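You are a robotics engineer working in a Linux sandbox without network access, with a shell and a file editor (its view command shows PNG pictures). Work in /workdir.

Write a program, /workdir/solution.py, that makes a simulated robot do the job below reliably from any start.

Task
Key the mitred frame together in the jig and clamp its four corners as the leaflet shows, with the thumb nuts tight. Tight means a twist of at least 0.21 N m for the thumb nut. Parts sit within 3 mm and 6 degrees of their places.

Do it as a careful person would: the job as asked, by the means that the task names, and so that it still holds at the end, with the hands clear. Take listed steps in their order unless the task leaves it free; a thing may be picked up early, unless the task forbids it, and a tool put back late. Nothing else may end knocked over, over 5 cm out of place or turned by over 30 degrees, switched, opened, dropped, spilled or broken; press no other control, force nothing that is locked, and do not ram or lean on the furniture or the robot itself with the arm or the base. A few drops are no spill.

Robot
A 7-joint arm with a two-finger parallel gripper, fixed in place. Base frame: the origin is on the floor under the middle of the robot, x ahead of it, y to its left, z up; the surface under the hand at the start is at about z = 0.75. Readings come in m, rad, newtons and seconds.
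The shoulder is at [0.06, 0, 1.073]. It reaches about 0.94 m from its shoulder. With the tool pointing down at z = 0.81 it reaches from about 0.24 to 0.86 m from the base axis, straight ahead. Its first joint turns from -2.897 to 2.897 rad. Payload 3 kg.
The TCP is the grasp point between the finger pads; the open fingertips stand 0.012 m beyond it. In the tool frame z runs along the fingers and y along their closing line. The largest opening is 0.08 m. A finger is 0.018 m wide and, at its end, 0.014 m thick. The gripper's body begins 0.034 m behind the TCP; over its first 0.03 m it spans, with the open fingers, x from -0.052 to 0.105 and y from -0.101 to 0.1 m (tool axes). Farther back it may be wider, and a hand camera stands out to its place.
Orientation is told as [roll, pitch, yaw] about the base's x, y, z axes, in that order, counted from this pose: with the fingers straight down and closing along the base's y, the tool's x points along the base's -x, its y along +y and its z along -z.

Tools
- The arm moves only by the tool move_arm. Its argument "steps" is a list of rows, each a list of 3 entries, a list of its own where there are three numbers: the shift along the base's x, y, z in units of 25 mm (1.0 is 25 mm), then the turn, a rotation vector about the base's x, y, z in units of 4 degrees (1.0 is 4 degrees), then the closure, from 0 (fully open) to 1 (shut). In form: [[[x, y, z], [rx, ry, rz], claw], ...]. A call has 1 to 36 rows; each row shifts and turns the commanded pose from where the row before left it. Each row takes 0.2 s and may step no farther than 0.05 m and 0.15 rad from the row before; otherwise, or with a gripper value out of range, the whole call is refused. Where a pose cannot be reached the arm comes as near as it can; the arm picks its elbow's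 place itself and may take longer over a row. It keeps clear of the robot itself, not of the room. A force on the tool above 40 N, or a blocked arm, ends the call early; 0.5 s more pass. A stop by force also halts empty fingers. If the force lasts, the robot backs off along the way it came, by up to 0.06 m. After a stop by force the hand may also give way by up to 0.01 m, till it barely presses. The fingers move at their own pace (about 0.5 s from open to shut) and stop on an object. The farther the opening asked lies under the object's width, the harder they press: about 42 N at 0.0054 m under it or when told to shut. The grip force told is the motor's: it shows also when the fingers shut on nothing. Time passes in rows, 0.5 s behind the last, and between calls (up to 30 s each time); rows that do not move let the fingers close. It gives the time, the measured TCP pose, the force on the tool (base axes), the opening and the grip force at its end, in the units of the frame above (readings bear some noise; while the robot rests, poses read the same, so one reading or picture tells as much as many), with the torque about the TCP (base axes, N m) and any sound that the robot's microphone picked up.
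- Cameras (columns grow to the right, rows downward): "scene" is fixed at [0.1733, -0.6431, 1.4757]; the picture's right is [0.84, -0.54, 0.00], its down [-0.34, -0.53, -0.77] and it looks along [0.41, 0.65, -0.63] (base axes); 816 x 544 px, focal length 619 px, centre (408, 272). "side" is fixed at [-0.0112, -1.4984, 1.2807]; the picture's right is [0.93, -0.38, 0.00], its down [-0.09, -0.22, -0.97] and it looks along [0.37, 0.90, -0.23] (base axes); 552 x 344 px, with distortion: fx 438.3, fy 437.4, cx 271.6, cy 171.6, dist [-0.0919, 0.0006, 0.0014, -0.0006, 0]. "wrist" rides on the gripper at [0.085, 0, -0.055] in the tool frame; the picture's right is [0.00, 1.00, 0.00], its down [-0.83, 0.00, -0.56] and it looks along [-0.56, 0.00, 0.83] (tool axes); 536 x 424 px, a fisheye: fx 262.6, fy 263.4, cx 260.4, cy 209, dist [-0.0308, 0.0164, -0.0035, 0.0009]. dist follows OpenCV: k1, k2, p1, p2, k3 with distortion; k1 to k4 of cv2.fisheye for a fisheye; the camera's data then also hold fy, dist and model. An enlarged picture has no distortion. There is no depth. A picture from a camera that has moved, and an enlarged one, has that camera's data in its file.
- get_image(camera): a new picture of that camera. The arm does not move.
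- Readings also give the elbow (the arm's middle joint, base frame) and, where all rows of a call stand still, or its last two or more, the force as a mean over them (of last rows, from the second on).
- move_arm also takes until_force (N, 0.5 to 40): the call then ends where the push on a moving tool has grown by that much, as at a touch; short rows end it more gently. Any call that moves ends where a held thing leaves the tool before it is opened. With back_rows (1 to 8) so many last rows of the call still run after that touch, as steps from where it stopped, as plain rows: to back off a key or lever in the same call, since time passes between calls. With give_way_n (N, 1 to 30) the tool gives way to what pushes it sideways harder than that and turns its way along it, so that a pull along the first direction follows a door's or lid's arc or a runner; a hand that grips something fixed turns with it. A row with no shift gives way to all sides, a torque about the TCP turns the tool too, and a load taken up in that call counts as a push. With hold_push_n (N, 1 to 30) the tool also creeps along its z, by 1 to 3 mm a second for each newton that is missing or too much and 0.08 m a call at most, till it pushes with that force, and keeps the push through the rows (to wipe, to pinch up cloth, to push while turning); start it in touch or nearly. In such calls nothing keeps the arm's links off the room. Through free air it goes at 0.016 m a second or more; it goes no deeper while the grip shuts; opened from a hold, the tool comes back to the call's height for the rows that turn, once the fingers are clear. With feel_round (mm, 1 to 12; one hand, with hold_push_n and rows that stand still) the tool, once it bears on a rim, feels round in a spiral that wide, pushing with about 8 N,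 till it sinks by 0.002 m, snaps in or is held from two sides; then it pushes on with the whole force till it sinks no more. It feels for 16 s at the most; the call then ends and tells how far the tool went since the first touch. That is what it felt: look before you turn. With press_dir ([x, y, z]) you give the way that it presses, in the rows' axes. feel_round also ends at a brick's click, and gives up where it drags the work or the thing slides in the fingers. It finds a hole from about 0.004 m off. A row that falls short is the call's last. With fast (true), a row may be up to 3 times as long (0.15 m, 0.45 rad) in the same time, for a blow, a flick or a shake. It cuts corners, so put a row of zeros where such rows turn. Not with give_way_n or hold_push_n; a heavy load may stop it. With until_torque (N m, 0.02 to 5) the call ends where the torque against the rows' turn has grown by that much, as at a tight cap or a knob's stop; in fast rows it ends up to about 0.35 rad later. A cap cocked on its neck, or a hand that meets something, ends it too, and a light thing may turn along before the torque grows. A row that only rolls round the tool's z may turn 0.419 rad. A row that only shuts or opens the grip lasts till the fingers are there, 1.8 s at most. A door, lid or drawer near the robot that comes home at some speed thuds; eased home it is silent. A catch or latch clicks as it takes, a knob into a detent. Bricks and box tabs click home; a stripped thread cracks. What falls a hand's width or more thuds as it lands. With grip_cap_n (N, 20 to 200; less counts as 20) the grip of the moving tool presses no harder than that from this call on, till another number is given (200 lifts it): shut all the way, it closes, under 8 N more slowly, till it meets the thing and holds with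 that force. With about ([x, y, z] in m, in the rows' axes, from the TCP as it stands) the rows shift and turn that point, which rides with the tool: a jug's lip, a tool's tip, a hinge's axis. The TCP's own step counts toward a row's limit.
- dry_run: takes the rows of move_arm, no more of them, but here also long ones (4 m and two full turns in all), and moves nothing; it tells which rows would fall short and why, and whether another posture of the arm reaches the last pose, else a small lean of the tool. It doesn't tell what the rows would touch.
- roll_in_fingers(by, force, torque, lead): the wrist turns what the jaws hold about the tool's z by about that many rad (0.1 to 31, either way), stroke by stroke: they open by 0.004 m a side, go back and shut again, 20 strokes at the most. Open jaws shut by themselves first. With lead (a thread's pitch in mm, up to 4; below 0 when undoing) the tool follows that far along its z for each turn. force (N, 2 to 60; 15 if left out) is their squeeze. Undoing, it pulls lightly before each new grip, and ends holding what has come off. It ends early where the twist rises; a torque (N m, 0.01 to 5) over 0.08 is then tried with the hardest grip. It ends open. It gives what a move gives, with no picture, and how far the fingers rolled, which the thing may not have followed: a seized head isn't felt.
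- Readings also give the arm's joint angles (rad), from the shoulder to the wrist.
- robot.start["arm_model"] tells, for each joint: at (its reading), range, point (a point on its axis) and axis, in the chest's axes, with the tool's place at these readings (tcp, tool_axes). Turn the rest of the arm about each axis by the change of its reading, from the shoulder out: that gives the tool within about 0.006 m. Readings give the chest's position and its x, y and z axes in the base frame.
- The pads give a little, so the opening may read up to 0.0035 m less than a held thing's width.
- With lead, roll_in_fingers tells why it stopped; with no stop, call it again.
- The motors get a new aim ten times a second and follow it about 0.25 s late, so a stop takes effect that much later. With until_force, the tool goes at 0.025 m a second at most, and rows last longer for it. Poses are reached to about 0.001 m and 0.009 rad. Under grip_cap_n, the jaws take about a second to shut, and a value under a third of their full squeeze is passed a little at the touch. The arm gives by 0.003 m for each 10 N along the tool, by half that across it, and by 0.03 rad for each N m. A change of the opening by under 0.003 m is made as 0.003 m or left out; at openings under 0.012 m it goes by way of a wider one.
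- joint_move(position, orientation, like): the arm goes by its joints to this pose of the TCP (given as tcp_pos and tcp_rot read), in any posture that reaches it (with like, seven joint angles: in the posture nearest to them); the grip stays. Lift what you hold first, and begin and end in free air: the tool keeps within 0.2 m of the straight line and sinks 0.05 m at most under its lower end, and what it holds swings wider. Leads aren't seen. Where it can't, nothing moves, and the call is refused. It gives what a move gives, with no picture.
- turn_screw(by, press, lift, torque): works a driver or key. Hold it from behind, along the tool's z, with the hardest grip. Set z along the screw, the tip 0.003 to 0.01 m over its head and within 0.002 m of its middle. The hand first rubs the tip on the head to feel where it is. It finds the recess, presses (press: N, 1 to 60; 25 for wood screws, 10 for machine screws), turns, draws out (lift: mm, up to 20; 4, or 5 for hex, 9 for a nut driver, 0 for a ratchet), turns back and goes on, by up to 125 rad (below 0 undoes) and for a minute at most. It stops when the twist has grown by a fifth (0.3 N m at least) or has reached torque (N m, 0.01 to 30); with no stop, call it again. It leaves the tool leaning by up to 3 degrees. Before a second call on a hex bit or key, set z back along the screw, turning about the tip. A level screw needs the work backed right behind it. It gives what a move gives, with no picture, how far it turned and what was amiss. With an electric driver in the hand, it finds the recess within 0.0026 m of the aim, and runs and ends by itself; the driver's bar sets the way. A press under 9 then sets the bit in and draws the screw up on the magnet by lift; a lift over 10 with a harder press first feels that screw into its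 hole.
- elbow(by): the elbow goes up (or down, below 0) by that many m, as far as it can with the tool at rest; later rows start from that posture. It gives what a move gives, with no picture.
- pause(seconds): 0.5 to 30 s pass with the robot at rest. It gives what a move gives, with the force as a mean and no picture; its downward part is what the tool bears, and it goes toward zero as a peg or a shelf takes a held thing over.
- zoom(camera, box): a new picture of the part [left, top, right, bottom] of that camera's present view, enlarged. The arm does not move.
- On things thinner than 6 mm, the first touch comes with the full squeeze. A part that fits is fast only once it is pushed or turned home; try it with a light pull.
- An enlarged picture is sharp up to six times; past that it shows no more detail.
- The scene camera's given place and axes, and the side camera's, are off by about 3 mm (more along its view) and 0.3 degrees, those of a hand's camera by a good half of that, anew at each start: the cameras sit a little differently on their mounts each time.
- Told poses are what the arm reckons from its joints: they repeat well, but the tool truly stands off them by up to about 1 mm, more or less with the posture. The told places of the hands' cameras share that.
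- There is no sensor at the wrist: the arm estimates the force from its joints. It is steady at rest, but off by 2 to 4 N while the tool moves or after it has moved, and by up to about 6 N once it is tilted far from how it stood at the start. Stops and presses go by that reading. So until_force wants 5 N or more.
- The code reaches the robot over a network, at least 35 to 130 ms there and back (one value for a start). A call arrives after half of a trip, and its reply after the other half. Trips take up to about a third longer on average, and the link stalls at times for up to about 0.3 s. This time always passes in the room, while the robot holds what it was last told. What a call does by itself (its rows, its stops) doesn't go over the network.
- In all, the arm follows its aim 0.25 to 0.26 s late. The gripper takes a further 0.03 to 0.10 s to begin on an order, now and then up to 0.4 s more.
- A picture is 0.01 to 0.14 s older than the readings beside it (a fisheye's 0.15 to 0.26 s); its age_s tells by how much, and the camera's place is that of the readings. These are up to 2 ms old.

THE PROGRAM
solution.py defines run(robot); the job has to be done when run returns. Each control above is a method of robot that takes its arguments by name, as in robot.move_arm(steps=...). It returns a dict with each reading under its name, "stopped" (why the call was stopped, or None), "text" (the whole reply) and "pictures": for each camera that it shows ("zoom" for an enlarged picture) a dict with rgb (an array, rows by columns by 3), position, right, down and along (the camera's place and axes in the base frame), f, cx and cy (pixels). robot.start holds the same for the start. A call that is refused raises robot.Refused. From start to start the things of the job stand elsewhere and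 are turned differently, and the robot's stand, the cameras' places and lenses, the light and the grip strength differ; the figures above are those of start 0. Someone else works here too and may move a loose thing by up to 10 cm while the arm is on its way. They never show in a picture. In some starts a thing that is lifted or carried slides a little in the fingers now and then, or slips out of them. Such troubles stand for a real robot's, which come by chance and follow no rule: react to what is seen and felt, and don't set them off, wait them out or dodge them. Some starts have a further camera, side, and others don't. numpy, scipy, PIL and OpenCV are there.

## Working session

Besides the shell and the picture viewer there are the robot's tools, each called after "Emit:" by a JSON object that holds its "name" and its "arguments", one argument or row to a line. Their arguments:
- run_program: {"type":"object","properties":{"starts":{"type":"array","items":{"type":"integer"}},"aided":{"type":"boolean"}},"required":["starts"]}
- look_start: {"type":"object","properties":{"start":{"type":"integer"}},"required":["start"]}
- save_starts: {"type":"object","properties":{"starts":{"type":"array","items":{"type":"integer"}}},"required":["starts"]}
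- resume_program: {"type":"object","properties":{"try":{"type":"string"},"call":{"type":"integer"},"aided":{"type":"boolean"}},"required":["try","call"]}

Start 0 reads:
time_s: 0.0
tcp_pos: [0.4805, 0.0652, 1.0234]
tcp_rot: [0.0, 0.002, 0.0]
contact_force: [0.0, 0.0, 0.0]
wrist_torque: [0.0, 0.0, 0.0]
gripper_width: 0.08
gripper_force: 0.2
joint angles: [0.147, -0.307, 0.009, 2.534, 0.003, 0.916, 0.152]
elbow: [0.043, -0.0019, 1.3989]
chest position: [-0.0001, -0.0001, 1.073]
chest axes: [[1.0, 0.0, 0.0], [0.0, 1.0, 0.0], [0.0, 0.0, 1.0]]
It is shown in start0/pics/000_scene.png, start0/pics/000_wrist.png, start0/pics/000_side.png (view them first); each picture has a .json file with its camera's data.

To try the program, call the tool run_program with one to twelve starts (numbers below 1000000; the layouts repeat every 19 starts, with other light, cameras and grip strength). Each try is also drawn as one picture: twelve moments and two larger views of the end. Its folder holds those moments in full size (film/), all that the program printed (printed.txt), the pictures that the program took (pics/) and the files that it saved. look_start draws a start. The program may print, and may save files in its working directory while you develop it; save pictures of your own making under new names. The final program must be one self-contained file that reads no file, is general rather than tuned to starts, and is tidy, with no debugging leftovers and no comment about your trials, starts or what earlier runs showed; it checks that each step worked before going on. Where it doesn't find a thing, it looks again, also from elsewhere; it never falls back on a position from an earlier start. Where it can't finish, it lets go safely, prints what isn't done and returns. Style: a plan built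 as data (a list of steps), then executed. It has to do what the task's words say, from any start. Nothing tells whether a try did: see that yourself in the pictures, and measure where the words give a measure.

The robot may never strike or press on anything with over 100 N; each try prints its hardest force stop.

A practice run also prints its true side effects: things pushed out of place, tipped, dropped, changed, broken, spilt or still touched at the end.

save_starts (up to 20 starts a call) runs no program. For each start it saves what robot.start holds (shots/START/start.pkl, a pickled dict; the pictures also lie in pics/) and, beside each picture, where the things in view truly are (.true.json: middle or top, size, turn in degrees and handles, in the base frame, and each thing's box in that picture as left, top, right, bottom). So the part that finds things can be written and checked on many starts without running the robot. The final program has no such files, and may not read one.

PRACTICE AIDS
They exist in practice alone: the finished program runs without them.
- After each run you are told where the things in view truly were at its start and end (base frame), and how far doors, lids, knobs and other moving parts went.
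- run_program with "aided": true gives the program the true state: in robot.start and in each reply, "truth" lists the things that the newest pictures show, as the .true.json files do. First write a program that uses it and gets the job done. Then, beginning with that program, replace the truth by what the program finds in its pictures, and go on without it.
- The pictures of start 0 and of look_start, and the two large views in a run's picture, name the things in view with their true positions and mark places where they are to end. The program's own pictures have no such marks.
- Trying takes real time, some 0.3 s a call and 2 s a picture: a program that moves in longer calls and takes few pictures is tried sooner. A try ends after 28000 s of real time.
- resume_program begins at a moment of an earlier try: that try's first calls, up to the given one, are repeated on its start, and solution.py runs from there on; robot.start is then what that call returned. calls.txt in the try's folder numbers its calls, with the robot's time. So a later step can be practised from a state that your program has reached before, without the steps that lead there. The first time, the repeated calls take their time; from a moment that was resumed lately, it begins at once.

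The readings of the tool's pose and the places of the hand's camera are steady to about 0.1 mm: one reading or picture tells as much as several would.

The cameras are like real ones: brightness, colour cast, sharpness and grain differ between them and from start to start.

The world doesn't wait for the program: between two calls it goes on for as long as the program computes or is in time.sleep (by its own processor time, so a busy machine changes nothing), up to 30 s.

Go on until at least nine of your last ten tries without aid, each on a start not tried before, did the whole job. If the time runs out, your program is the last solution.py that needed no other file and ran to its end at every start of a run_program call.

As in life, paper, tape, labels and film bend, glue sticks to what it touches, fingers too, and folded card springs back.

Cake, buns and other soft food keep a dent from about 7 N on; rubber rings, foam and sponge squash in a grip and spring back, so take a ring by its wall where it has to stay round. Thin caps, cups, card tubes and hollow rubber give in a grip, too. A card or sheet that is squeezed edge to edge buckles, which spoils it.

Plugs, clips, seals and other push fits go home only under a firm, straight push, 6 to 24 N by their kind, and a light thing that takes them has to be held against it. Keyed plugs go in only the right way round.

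```bash
cd /workdir; ls -laR . | head -100; cat start0/pics/*.json; nproc; free -g; python3 -V; python3 -c "import numpy, scipy, cv2, PIL; print(numpy.__version__, scipy.__version__, cv2.__version__, PIL.__version__)"
```

```text
.:
total 16
drwxr-xr-x  4 agent agent 4096 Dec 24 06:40 .
drwxr-xr-x 22 root  root  4096 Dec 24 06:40 ..
drwxr-xr-x  2 agent agent 4096 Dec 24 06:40 pics
drwxr-xr-x  3 agent agent 4096 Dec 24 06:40 start0

./pics:
total 8
drwxr-xr-x 2 agent agent 4096 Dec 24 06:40 .
drwxr-xr-x 4 agent agent 4096 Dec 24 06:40 ..

./start0:
total 12
drwxr-xr-x 3 agent agent 4096 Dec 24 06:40 .
drwxr-xr-x 4 agent agent 4096 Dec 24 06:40 ..
drwxr-xr-x 2 agent agent 4096 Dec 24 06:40 pics

./start0/pics:
total 1216
drwxr-xr-x 2 agent agent   4096 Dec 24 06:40 .
drwxr-xr-x 3 agent agent   4096 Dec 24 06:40 ..
-rw-r--r-- 1 agent agent    199 Jan  1  1970 000_scene.json
-rw-r--r-- 1 agent agent 603116 Jan  1  1970 000_scene.png
-rw-r--r-- 1 agent agent    278 Jan  1  1970 000_side.json
-rw-r--r-- 1 agent agent 278644 Jan  1  1970 000_side.png
-rw-r--r-- 1 agent agent    270 Jan  1  1970 000_wrist.json
-rw-r--r-- 1 agent agent 335454 Jan  1  1970 000_wrist.png
{"position": [0.1733, -0.6431, 1.4757], "right": [0.8446, -0.5354, 0.0], "down": [-0.3389, -0.5346, -0.7742], "along": [0.4145, 0.6539, -0.6329], "f": 619.3, "cx": 408.0, "cy": 272.0, "age_s": 0.023}{"position": [-0.0112, -1.4984, 1.2807], "right": [0.9266, -0.3761, 0.0], "down": [-0.088, -0.2167, -0.9723], "along": [0.3656, 0.9009, -0.2339], "f": 438.3, "cx": 271.6, "cy": 171.6, "fy": 437.4, "dist": [-0.0919, 0.0006, 0.0014, -0.0006, 0], "model": "radial", "age_s": 0.026}{"position": [0.3946, 0.0656, 1.0781], "right": [0.0, 1.0, -0.0006], "down": [0.8279, 0.0003, 0.5609], "along": [0.5609, -0.0005, -0.8279], "f":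 262.6, "cx": 260.4, "cy": 209.0, "fy": 263.4, "dist": [-0.0308, 0.0164, -0.0035, 0.0009], "model": "fisheye", "age_s": 0.236}2
               total        used        free      shared  buff/cache   available
Mem:               3           0           3           0           0           3
Swap:              0           0           0
Python 3.13.15
2.3.5 1.16.1 4.12.0 12.3.0
```

View /workdir/start0/pics/000_scene.png

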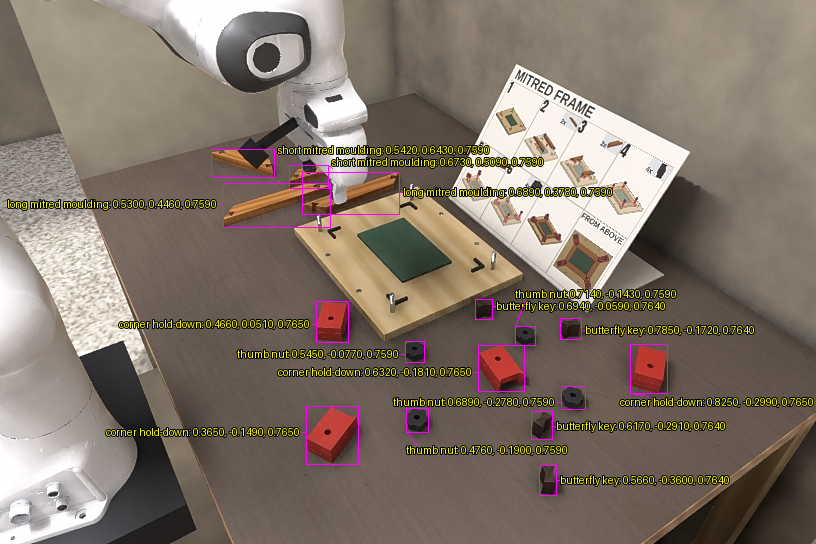

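View /workdir/start0/pics/000_wrist.png

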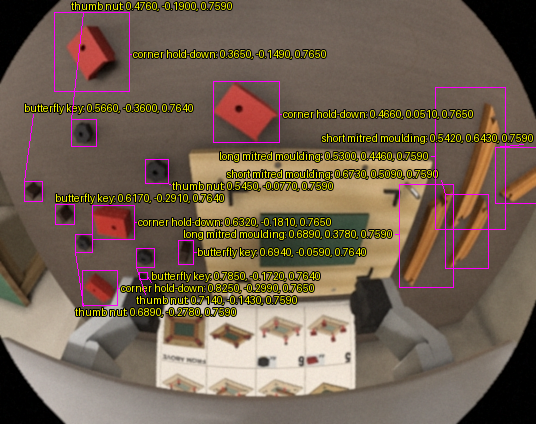

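View /workdir/start0/pics/000_side.png

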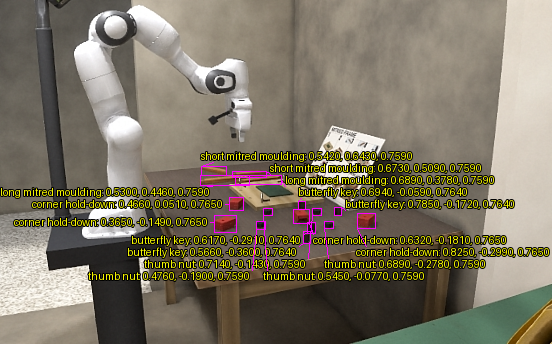

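Emit:
{"name": "save_starts", "arguments": {
  "starts": [0,1,2,3,4,5,6,7,8,9,10,11,12,13,14,15,16,17,18]
}}

```text
shots/0: start.pkl, pics/000_scene.true.json, pics/000_wrist.true.json, pics/000_side.true.json
shots/1: start.pkl, pics/000_scene.true.json, pics/000_wrist.true.json, pics/000_side.true.json
shots/2: start.pkl, pics/000_scene.true.json, pics/000_wrist.true.json, pics/000_side.true.json
shots/3: start.pkl, pics/000_scene.true.json, pics/000_wrist.true.json, pics/000_side.true.json
shots/4: start.pkl, pics/000_scene.true.json, pics/000_wrist.true.json, pics/000_side.true.json
shots/5: start.pkl, pics/000_scene.true.json, pics/000_wrist.true.json, pics/000_side.true.json
shots/6: start.pkl, pics/000_scene.true.json, pics/000_wrist.true.json, pics/000_side.true.json
shots/7: start.pkl, pics/000_scene.true.json, pics/000_wrist.true.json, pics/000_side.true.json
shots/8: start.pkl, pics/000_scene.true.json, pics/000_wrist.true.json, pics/000_side.true.json
shots/9: start.pkl, pics/000_scene.true.json, pics/000_wrist.true.json, pics/000_side.true.json
shots/10: start.pkl, pics/000_scene.true.json, pics/000_wrist.true.json, pics/000_side.true.json
shots/11: start.pkl, pics/000_scene.true.json, pics/000_wrist.true.json, pics/000_side.true.json
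shots/12: start.pkl, pics/000_scene.true.json, pics/000_wrist.true.json, pics/000_side.true.json
shots/13: start.pkl, pics/000_scene.true.json, pics/000_wrist.true.json, pics/000_side.true.json
shots/14: start.pkl, pics/000_scene.true.json, pics/000_wrist.true.json, pics/000_side.true.json
shots/15: start.pkl, pics/000_scene.true.json, pics/000_wrist.true.json, pics/000_side.true.json
shots/16: start.pkl, pics/000_scene.true.json, pics/000_wrist.true.json, pics/000_side.true.json
shots/17: start.pkl, pics/000_scene.true.json, pics/000_wrist.true.json, pics/000_side.true.json
shots/18: start.pkl, pics/000_scene.true.json, pics/000_wrist.true.json, pics/000_side.true.json
```

```bash
cd /workdir; cat > solution.py <<'EOF'
import numpy as np
from PIL import Image
def run(robot):
    print({k:v for k,v in robot.start.items() if k not in('pictures',)})
    boxes=[[440,55,700,300],[480,70,600,170],[550,100,680,220],[450,150,570,250],[530,190,640,295],[285,175,535,345],[200,130,410,240],[460,285,600,400]]
    for i,b in enumerate(boxes):
        r=robot.zoom(camera='scene',box=b)
        p=r['pictures']['zoom']
        print({k:(v if k!='rgb' else v.shape) for k,v in p.items()})
        print(r['text'])
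EOF
```

```text
(no output)
```

Emit:
{"name": "run_program", "arguments": {
  "starts": [0],
  "aided": true
}}

```text
start 0: the program ran to its end; ended at 1 s after 8 calls; force stops 0; side effects: none; picture: runs/002_start0/film.png
truly, at the start (base frame, m): long mitred moulding middle [0.689, 0.378, 0.759], turned -178.0 degrees; short mitred moulding middle [0.673, 0.509, 0.759], turned -1.0 degrees; long mitred moulding middle [0.53, 0.446, 0.759], turned 0.0 degrees; short mitred moulding middle [0.542, 0.643, 0.759], turned -60.0 degrees; butterfly key middle [0.785, -0.172, 0.764], turned -18.0 degrees; corner hold-down middle [0.466, 0.051, 0.765], turned 53.0 degrees; butterfly key middle [0.694, -0.059, 0.764], turned -19.0 degrees; corner hold-down middle [0.632, -0.181, 0.765], turned -99.0 degrees; butterfly key middle [0.617, -0.291, 0.764], turned 16.0 degrees; corner hold-down middle [0.825, -0.299, 0.765], turned 36.0 degrees; butterfly key middle [0.566, -0.36, 0.764], turned -126.0 degrees; corner hold-down middle [0.365, -0.149, 0.765], turned 28.0 degrees; thumb nut middle [0.689, -0.278, 0.759], turned 9.0 degrees; thumb nut middle [0.714, -0.143, 0.759], turned 171.0 degrees; thumb nut middle [0.545, -0.077, 0.759], turned 111.0 degrees; thumb nut middle [0.476, -0.19, 0.759], turned 15.0 degrees
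truly, at the end (base frame, m): long mitred moulding middle [0.689, 0.378, 0.759], turned -178.0 degrees; short mitred moulding middle [0.673, 0.509, 0.759], turned -1.0 degrees; long mitred moulding middle [0.53, 0.446, 0.759], turned 0.0 degrees; short mitred moulding middle [0.542, 0.643, 0.759], turned -60.0 degrees; butterfly key middle [0.785, -0.172, 0.764], turned -18.0 degrees; corner hold-down middle [0.466, 0.051, 0.765], turned 53.0 degrees; butterfly key middle [0.694, -0.059, 0.764], turned -19.0 degrees; corner hold-down middle [0.632, -0.181, 0.765], turned -99.0 degrees; butterfly key middle [0.617, -0.291, 0.764], turned 16.0 degrees; corner hold-down middle [0.825, -0.299, 0.765], turned 36.0 degrees; butterfly key middle [0.566, -0.36, 0.764], turned -126.0 degrees; corner hold-down middle [0.365, -0.149, 0.765], turned 28.0 degrees; thumb nut middle [0.689, -0.278, 0.759], turned 9.0 degrees; thumb nut middle [0.714, -0.143, 0.759], turned 171.0 degrees; thumb nut middle [0.545, -0.077, 0.759], turned 111.0 degrees; thumb nut middle [0.476, -0.19, 0.759], turned 15.0 degrees
04, 1.0, -0.0004], [-0.0019, -0.0004, -1.0]]}}
{'position': array([ 0.1733, -0.6431,  1.4757]), 'right': array([ 0.8446, -0.5354,  0.    ]), 'down': array([-0.3389, -0.5346, -0.7742]), 'along': array([ 0.4145,  0.6539, -0.6329]), 'f': 1375.2, 'cx': 48.3, 'cy': 481.8, 'age_s': 0.023, 'rgb': (544, 816, 3)}
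2.22 times; it has an f, cx and cy of its own
{'position': array([ 0.1733, -0.6431,  1.4757]), 'right': array([ 0.8446, -0.5354,  0.    ]), 'down': array([-0.3389, -0.5346, -0.7742]), 'along': array([ 0.4145,  0.6539, -0.6329]), 'f': 3369.1, 'cx': -310.1, 'cy': 1098.9, 'age_s': 0.029, 'rgb': (544, 816, 3)}
5.44 times; it has an f, cx and cy of its own
{'position': array([ 0.1733, -0.6431,  1.4757]), 'right': array([ 0.8446, -0.5354,  0.    ]), 'down': array([-0.3389, -0.5346, -0.7742]), 'along': array([ 0.4145,  0.6539, -0.6329]), 'f': 2807.6, 'cx': -530.4, 'cy': 779.7, 'age_s': 0.022, 'rgb': (544, 816, 3)}
4.53 times; it has an f, cx and cy of its own
{'position': array([ 0.1733, -0.6431,  1.4757]), 'right': array([ 0.8446, -0.5354,  0.    ]), 'down': array([-0.3389, -0.5346, -0.7742]), 'along': array([ 0.4145,  0.6539, -0.6329]), 'f': 3369.1, 'cx': -146.9, 'cy': 663.7, 'age_s': 0.042, 'rgb': (544, 816, 3)}
5.44 times; it has an f, cx and cy of its own
{'position': array([ 0.1733, -0.6431,  1.4757]), 'right': array([ 0.8446, -0.5354,  0.    ]), 'down': array([-0.3389, -0.5346, -0.7742]), 'along': array([ 0.4145,  0.6539, -0.6329]), 'f': 3208.7, 'cx': -509.0, 'cy': 424.8, 'age_s': 0.025, 'rgb': (544, 816, 3)}
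5.18 times; it has an f, cx and cy of its own
{'position': array([ 0.1733, -0.6431,  1.4757]), 'right': array([ 0.8446, -0.5354,  0.    ]), 'down': array([-0.3389, -0.5346, -0.7742]), 'along': array([ 0.4145,  0.6539, -0.6329]), 'f': 1981.8, 'cx': 401.6, 'cy': 310.4, 'age_s': 0.032, 'rgb': (544, 816, 3)}
3.20 times; it has an f, cx and cy of its own
{'position': array([ 0.1733, -0.6431,  1.4757]), 'right': array([ 0.8446, -0.5354,  0.    ]), 'down': array([-0.3389, -0.5346, -0.7742]), 'along': array([ 0.4145,  0.6539, -0.6329]), 'f': 2406.5, 'cx': 808.2, 'cy': 610.1, 'age_s': 0.038, 'rgb': (544, 816, 3)}
3.89 times; it has an f, cx and cy of its own
{'position': array([ 0.1733, -0.6431,  1.4757]), 'right': array([ 0.8446, -0.5354,  0.    ]), 'down': array([-0.3389, -0.5346, -0.7742]), 'along': array([ 0.4145,  0.6539, -0.6329]), 'f': 2929.7, 'cx': -169.1, 'cy': -61.5, 'age_s': 0.045, 'rgb': (544, 816, 3)}
4.73 times; it has an f, cx and cy of its own
```

```bash
cd /workdir; ls -R runs | head -50; cat runs/002_start0/printed.txt | head -c 9000; echo; cat runs/002_start0/calls.txt; ls shots/0/pics; cat shots/0/pics/000_scene.true.json
```

```text
runs:
002_start0

runs/002_start0:
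calls.txt
film
film.png
pics
printed.txt
solution.py

runs/002_start0/film:
00_0s.png
01_0s.png
02_0s.png
03_0s.png
04_0s.png
05_0s.png
06_1s.png
07_1s.png
08_1s.png
09_1s.png
10_1s.png
11_1s.png

runs/002_start0/pics:
000_scene.json
000_scene.png
000_side.json
000_side.png
000_wrist.json
000_wrist.png
001_zoom.json
001_zoom.png
002_zoom.json
002_zoom.png
003_zoom.json
003_zoom.png
004_zoom.json
004_zoom.png
005_zoom.json
005_zoom.png
006_zoom.json
006_zoom.png
007_zoom.json
007_zoom.png
008_zoom.json
008_zoom.png
{'stopped': None, 'text': 'time_s: 0.0\ntcp_pos: [0.4805, 0.0652, 1.0234]\ntcp_rot: [0.0, 0.002, 0.0]\ncontact_force: [0.0, 0.0, 0.0]\nwrist_torque: [0.0, 0.0, 0.0]\ngripper_width: 0.08\ngripper_force: 0.2\njoint angles: [0.147, -0.307, 0.009, 2.534, 0.003, 0.916, 0.152]\nelbow: [0.043, -0.0019, 1.3989]\nchest position: [-0.0001, -0.0001, 1.073]\nchest axes: [[1.0, 0.0, 0.0], [0.0, 1.0, 0.0], [0.0, 0.0, 1.0]]', 'time_s': 0.0, 'tcp_pos': [0.4805, 0.0652, 1.0234], 'tcp_rot': [0.0, 0.002, 0.0], 'contact_force': [0.0, 0.0, 0.0], 'wrist_torque': [0.0, 0.0, 0.0], 'gripper_width': 0.08, 'gripper_force': 0.2, 'joint angles': [0.147, -0.307, 0.009, 2.534, 0.003, 0.916, 0.152], 'elbow': [0.043, -0.0019, 1.3989], 'chest position': [-0.0001, -0.0001, 1.073], 'chest axes': [[1.0, 0.0, 0.0], [0.0, 1.0, 0.0], [0.0, 0.0, 1.0]], 'truth': [{'name': 'long mitred moulding', 'centre': [0.689, 0.378, 0.759], 'size': [0.24, 0.036, 0.018], 'yaw': -178.0, 'tilt': 0, 'foot_top_z': [0.75, 0.768]}, {'name': 'short mitred moulding', 'centre': [0.673, 0.509, 0.759], 'size': [0.18, 0.036, 0.018], 'yaw': -1.0, 'tilt': 0, 'foot_top_z': [0.75, 0.768]}, {'name': 'long mitred moulding', 'centre': [0.53, 0.446, 0.759], 'size': [0.24, 0.036, 0.018], 'yaw': 0.0, 'tilt': 0, 'foot_top_z': [0.75, 0.768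]}, {'name': 'short mitred moulding', 'centre': [0.542, 0.643, 0.759], 'size': [0.18, 0.036, 0.018], 'yaw': -60.0, 'tilt': 0, 'foot_top_z': [0.75, 0.768]}, {'name': 'butterfly key', 'centre': [0.785, -0.172, 0.764], 'size': [0.024, 0.016, 0.029], 'yaw': -18.0, 'tilt': 0, 'foot_top_z': [0.75, 0.779]}, {'name': 'corner hold-down', 'centre': [0.466, 0.051, 0.765], 'size': [0.064, 0.04, 0.03], 'yaw': 53.0, 'tilt': 0, 'foot_top_z': [0.75, 0.78]}, {'name': 'butterfly key', 'centre': [0.694, -0.059, 0.764], 'size': [0.024, 0.016, 0.029], 'yaw': -19.0, 'tilt': 0, 'foot_top_z': [0.75, 0.779]}, {'name': 'corner hold-down', 'centre': [0.632, -0.181, 0.765], 'size': [0.064, 0.04, 0.03], 'yaw': -99.0, 'tilt': 0, 'foot_top_z': [0.75, 0.78]}, {'name': 'butterfly key', 'centre': [0.617, -0.291, 0.764], 'size': [0.024, 0.016, 0.029], 'yaw': 16.0, 'tilt': 0, 'foot_top_z': [0.75, 0.779]}, {'name': 'corner hold-down', 'centre': [0.825, -0.299, 0.765], 'size': [0.064, 0.04, 0.03], 'yaw': 36.0, 'tilt': 0, 'foot_top_z': [0.75, 0.78]}, {'name': 'butterfly key', 'centre': [0.566, -0.36, 0.764], 'size': [0.024, 0.016, 0.029], 'yaw': -126.0, 'tilt': 0, 'foot_top_z': [0.75, 0.779]}, {'name': 'corner hold-down', 'centre': [0.365, -0.149, 0.765], 'size': [0.064, 0.04, 0.03], 'yaw': 28.0, 'tilt': 0, 'foot_top_z': [0.75, 0.78]}, {'name': 'thumb nut', 'centre': [0.689, -0.278, 0.759], 'size': [0.032, 0.028, 0.019], 'yaw': 9.0, 'tilt': 0, 'foot_top_z': [0.75, 0.769]}, {'name': 'thumb nut', 'centre': [0.714, -0.143, 0.759], 'size': [0.032, 0.028, 0.019], 'yaw': 171.0, 'tilt': 0, 'foot_top_z': [0.75, 0.769]}, {'name': 'thumb nut', 'centre': [0.545, -0.077, 0.759], 'size': [0.032, 0.028, 0.019], 'yaw': 111.0, 'tilt': 0, 'foot_top_z': [0.75, 0.769]}, {'name': 'thumb nut', 'centre': [0.476, -0.19, 0.759], 'size':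 [0.032, 0.028, 0.019], 'yaw': 15.0, 'tilt': 0, 'foot_top_z': [0.75, 0.769]}], 'arm_model': {'at': [0.14608, -0.30683, 0.00803, 2.53352, 0.00279, 0.91682, 0.15149], 'range': [[-2.86234, 2.86234], [-1.72788, 1.72788], [-2.86234, 2.86234], [0.10472, 3.03687], [-2.86234, 2.86234], [-0.57596, 3.12414], [-3.64774, 2.07694]], 'point': [[0.06, 0.0, 0.0], [0.06, 0.0, 0.0], [-0.0344, -0.0139, 0.3012], [0.0433, -0.0018, 0.3262], [0.3938, 0.0521, 0.1573], [0.3938, 0.0521, 0.1573], [0.4806, 0.0653, 0.0502]], 'axis': [[0.0, 0.0, 1.0], [-0.1455, 0.9894, 0.0], [-0.2988, -0.0439, 0.9533], [-0.153, 0.9882, -0.0024], [0.7834, 0.1198, -0.6099], [-0.1513, 0.9885, -0.0001], [-0.0019, -0.0004, -1.0]], 'slides': [False, False, False, False, False, False, False], 'tcp': [0.4804, 0.0653, -0.0498], 'tool_axes': [[-1.0, -0.0004, 0.0019], [-0.0004, 1.0, -0.0004], [-0.0019, -0.0004, -1.0]]}}
{'position': array([ 0.1733, -0.6431,  1.4757]), 'right': array([ 0.8446, -0.5354,  0.    ]), 'down': array([-0.3389, -0.5346, -0.7742]), 'along': array([ 0.4145,  0.6539, -0.6329]), 'f': 1375.2, 'cx': 48.3, 'cy': 481.8, 'age_s': 0.023, 'rgb': (544, 816, 3)}
2.22 times; it has an f, cx and cy of its own
{'position': array([ 0.1733, -0.6431,  1.4757]), 'right': array([ 0.8446, -0.5354,  0.    ]), 'down': array([-0.3389, -0.5346, -0.7742]), 'along': array([ 0.4145,  0.6539, -0.6329]), 'f': 3369.1, 'cx': -310.1, 'cy': 1098.9, 'age_s': 0.029, 'rgb': (544, 816, 3)}
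5.44 times; it has an f, cx and cy of its own
{'position': array([ 0.1733, -0.6431,  1.4757]), 'right': array([ 0.8446, -0.5354,  0.    ]), 'down': array([-0.3389, -0.5346, -0.7742]), 'along': array([ 0.4145,  0.6539, -0.6329]), 'f': 2807.6, 'cx': -530.4, 'cy': 779.7, 'age_s': 0.022, 'rgb': (544, 816, 3)}
4.53 times; it has an f, cx and cy of its own
{'position': array([ 0.1733, -0.6431,  1.4757]), 'right': array([ 0.8446, -0.5354,  0.    ]), 'down': array([-0.3389, -0.5346, -0.7742]), 'along': array([ 0.4145,  0.6539, -0.6329]), 'f': 3369.1, 'cx': -146.9, 'cy': 663.7, 'age_s': 0.042, 'rgb': (544, 816, 3)}
5.44 times; it has an f, cx and cy of its own
{'position': array([ 0.1733, -0.6431,  1.4757]), 'right': array([ 0.8446, -0.5354,  0.    ]), 'down': array([-0.3389, -0.5346, -0.7742]), 'along': array([ 0.4145,  0.6539, -0.6329]), 'f': 3208.7, 'cx': -509.0, 'cy': 424.8, 'age_s': 0.025, 'rgb': (544, 816, 3)}
5.18 times; it has an f, cx and cy of its own
{'position': array([ 0.1733, -0.6431,  1.4757]), 'right': array([ 0.8446, -0.5354,  0.    ]), 'down': array([-0.3389, -0.5346, -0.7742]), 'along': array([ 0.4145,  0.6539, -0.6329]), 'f': 1981.8, 'cx': 401.6, 'cy': 310.4, 'age_s': 0.032, 'rgb': (544, 816, 3)}
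3.20 times; it has an f, cx and cy of its own
{'position': array([ 0.1733, -0.6431,  1.4757]), 'right': array([ 0.8446, -0.5354,  0.    ]), 'down': array([-0.3389, -0.5346, -0.7742]), 'along': array([ 0.4145,  0.6539, -0.6329]), 'f': 2406.5, 'cx': 808.2, 'cy': 610.1, 'age_s': 0.038, 'rgb': (544, 816, 3)}
3.89 times; it has an f, cx and cy of its own
{'position': array([ 0.1733, -0.6431,  1.4757]), 'right': array([ 0.8446, -0.5354,  0.    ]), 'down': array([-0.3389, -0.5346, -0.7742]), 'along': array([ 0.4145,  0.6539, -0.6329]), 'f': 2929.7, 'cx': -169.1, 'cy': -61.5, 'age_s': 0.045, 'rgb': (544, 816, 3)}
4.73 times; it has an f, cx and cy of its own

1 0.1 s zoom
2 0.2 s zoom
3 0.4 s zoom
4 0.5 s zoom
5 0.7 s zoom
6 0.8 s zoom
7 0.9 s zoom
8 1.1 s zoom
000_scene.json
000_scene.png
000_scene.true.json
000_side.json
000_side.png
000_side.true.json
000_wrist.json
000_wrist.png
000_wrist.true.json
{"time_s": 0.0, "things": [{"name": "long mitred moulding", "centre": [0.689, 0.378, 0.759], "size": [0.24, 0.036, 0.018], "yaw": -178.0, "tilt": 0, "foot_top_z": [0.75, 0.768], "box": [302, 172, 399, 214]}, {"name": "short mitred moulding", "centre": [0.673, 0.509, 0.759], "size": [0.18, 0.036, 0.018], "yaw": -1.0, "tilt": 0, "foot_top_z": [0.75, 0.768], "box": [289, 165, 328, 188]}, {"name": "long mitred moulding", "centre": [0.53, 0.446, 0.759], "size": [0.24, 0.036, 0.018], "yaw": 0.0, "tilt": 0, "foot_top_z": [0.75, 0.768], "box": [223, 183, 330, 227]}, {"name": "short mitred moulding", "centre": [0.542, 0.643, 0.759], "size": [0.18, 0.036, 0.018], "yaw": -60.0, "tilt": 0, "foot_top_z": [0.75, 0.768], "box": [211, 149, 274, 177]}, {"name": "butterfly key", "centre": [0.785, -0.172, 0.764], "size": [0.024, 0.016, 0.029], "yaw": -18.0, "tilt": 0, "foot_top_z": [0.75, 0.779], "box":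 [560, 318, 581, 339]}, {"name": "corner hold-down", "centre": [0.466, 0.051, 0.765], "size": [0.064, 0.04, 0.03], "yaw": 53.0, "tilt": 0, "foot_top_z": [0.75, 0.78], "box": [316, 301, 348, 342]}, {"name": "butterfly key", "centre": [0.694, -0.059, 0.764], "size": [0.024, 0.016, 0.029], "yaw": -19.0, "tilt": 0, "foot_top_z": [0.75, 0.779], "box": [475, 299, 492, 319]}, {"name": "corner hold-down", "centre": [0.632, -0.181, 0.765], "size": [0.064, 0.04, 0.03], "yaw": -99.0, "tilt": 0, "foot_top_z": [0.75, 0.78], "box": [478, 345, 524, 391]}, {"name": "butterfly key", "centre": [0.617, -0.291, 0.764], "size": [0.024, 0.016, 0.029], "yaw": 16.0, "tilt": 0, "foot_top_z": [0.75, 0.779], "box": [531, 411, 552, 439]}, {"name": "corner hold-down", "centre": [0.825, -0.299, 0.765], "size": [0.064, 0.04, 0.03], "yaw": 36.0, "tilt": 0, "foot_top_z": [0.75, 0.78], "box": [630, 344, 667, 393]}, {"name": "butterfly key", "centre": [0.566, -0.36, 0.764], "size": [0.024, 0.016, 0.029], "yaw": -126.0, "tilt": 0, "foot_top_z": [0.75, 0.779], "box": [539, 465, 556, 495]}, {"name": "corner hold-down", "centre": [0.365, -0.149, 0.765], "size": [0.064, 0.04, 0.03], "yaw": 28.0, "tilt": 0, "foot_top_z": [0.75, 0.78], "box": [306, 406, 358, 464]}, {"name": "thumb nut", "centre": [0.689, -0.278, 0.759], "size": [0.032, 0.028, 0.019], "yaw": 9.0, "tilt": 0, "foot_top_z": [0.75, 0.769], "box": [561, 386, 585, 409]}, {"name": "thumb nut", "centre": [0.714, -0.143, 0.759], "size": [0.032, 0.028, 0.019], "yaw": 171.0, "tilt": 0, "foot_top_z": [0.75, 0.769], "box": [515, 326, 535, 345]}, {"name": "thumb nut", "centre": [0.545, -0.077, 0.759], "size": [0.032, 0.028, 0.019], "yaw": 111.0, "tilt": 0, "foot_top_z": [0.75, 0.769], "box": [405, 341, 424, 362]}, {"name": "thumb nut", "centre": [0.476, -0.19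, 0.759], "size": [0.032, 0.028, 0.019], "yaw": 15.0, "tilt": 0, "foot_top_z": [0.75, 0.769], "box": [406, 408, 428, 432]}]}
```

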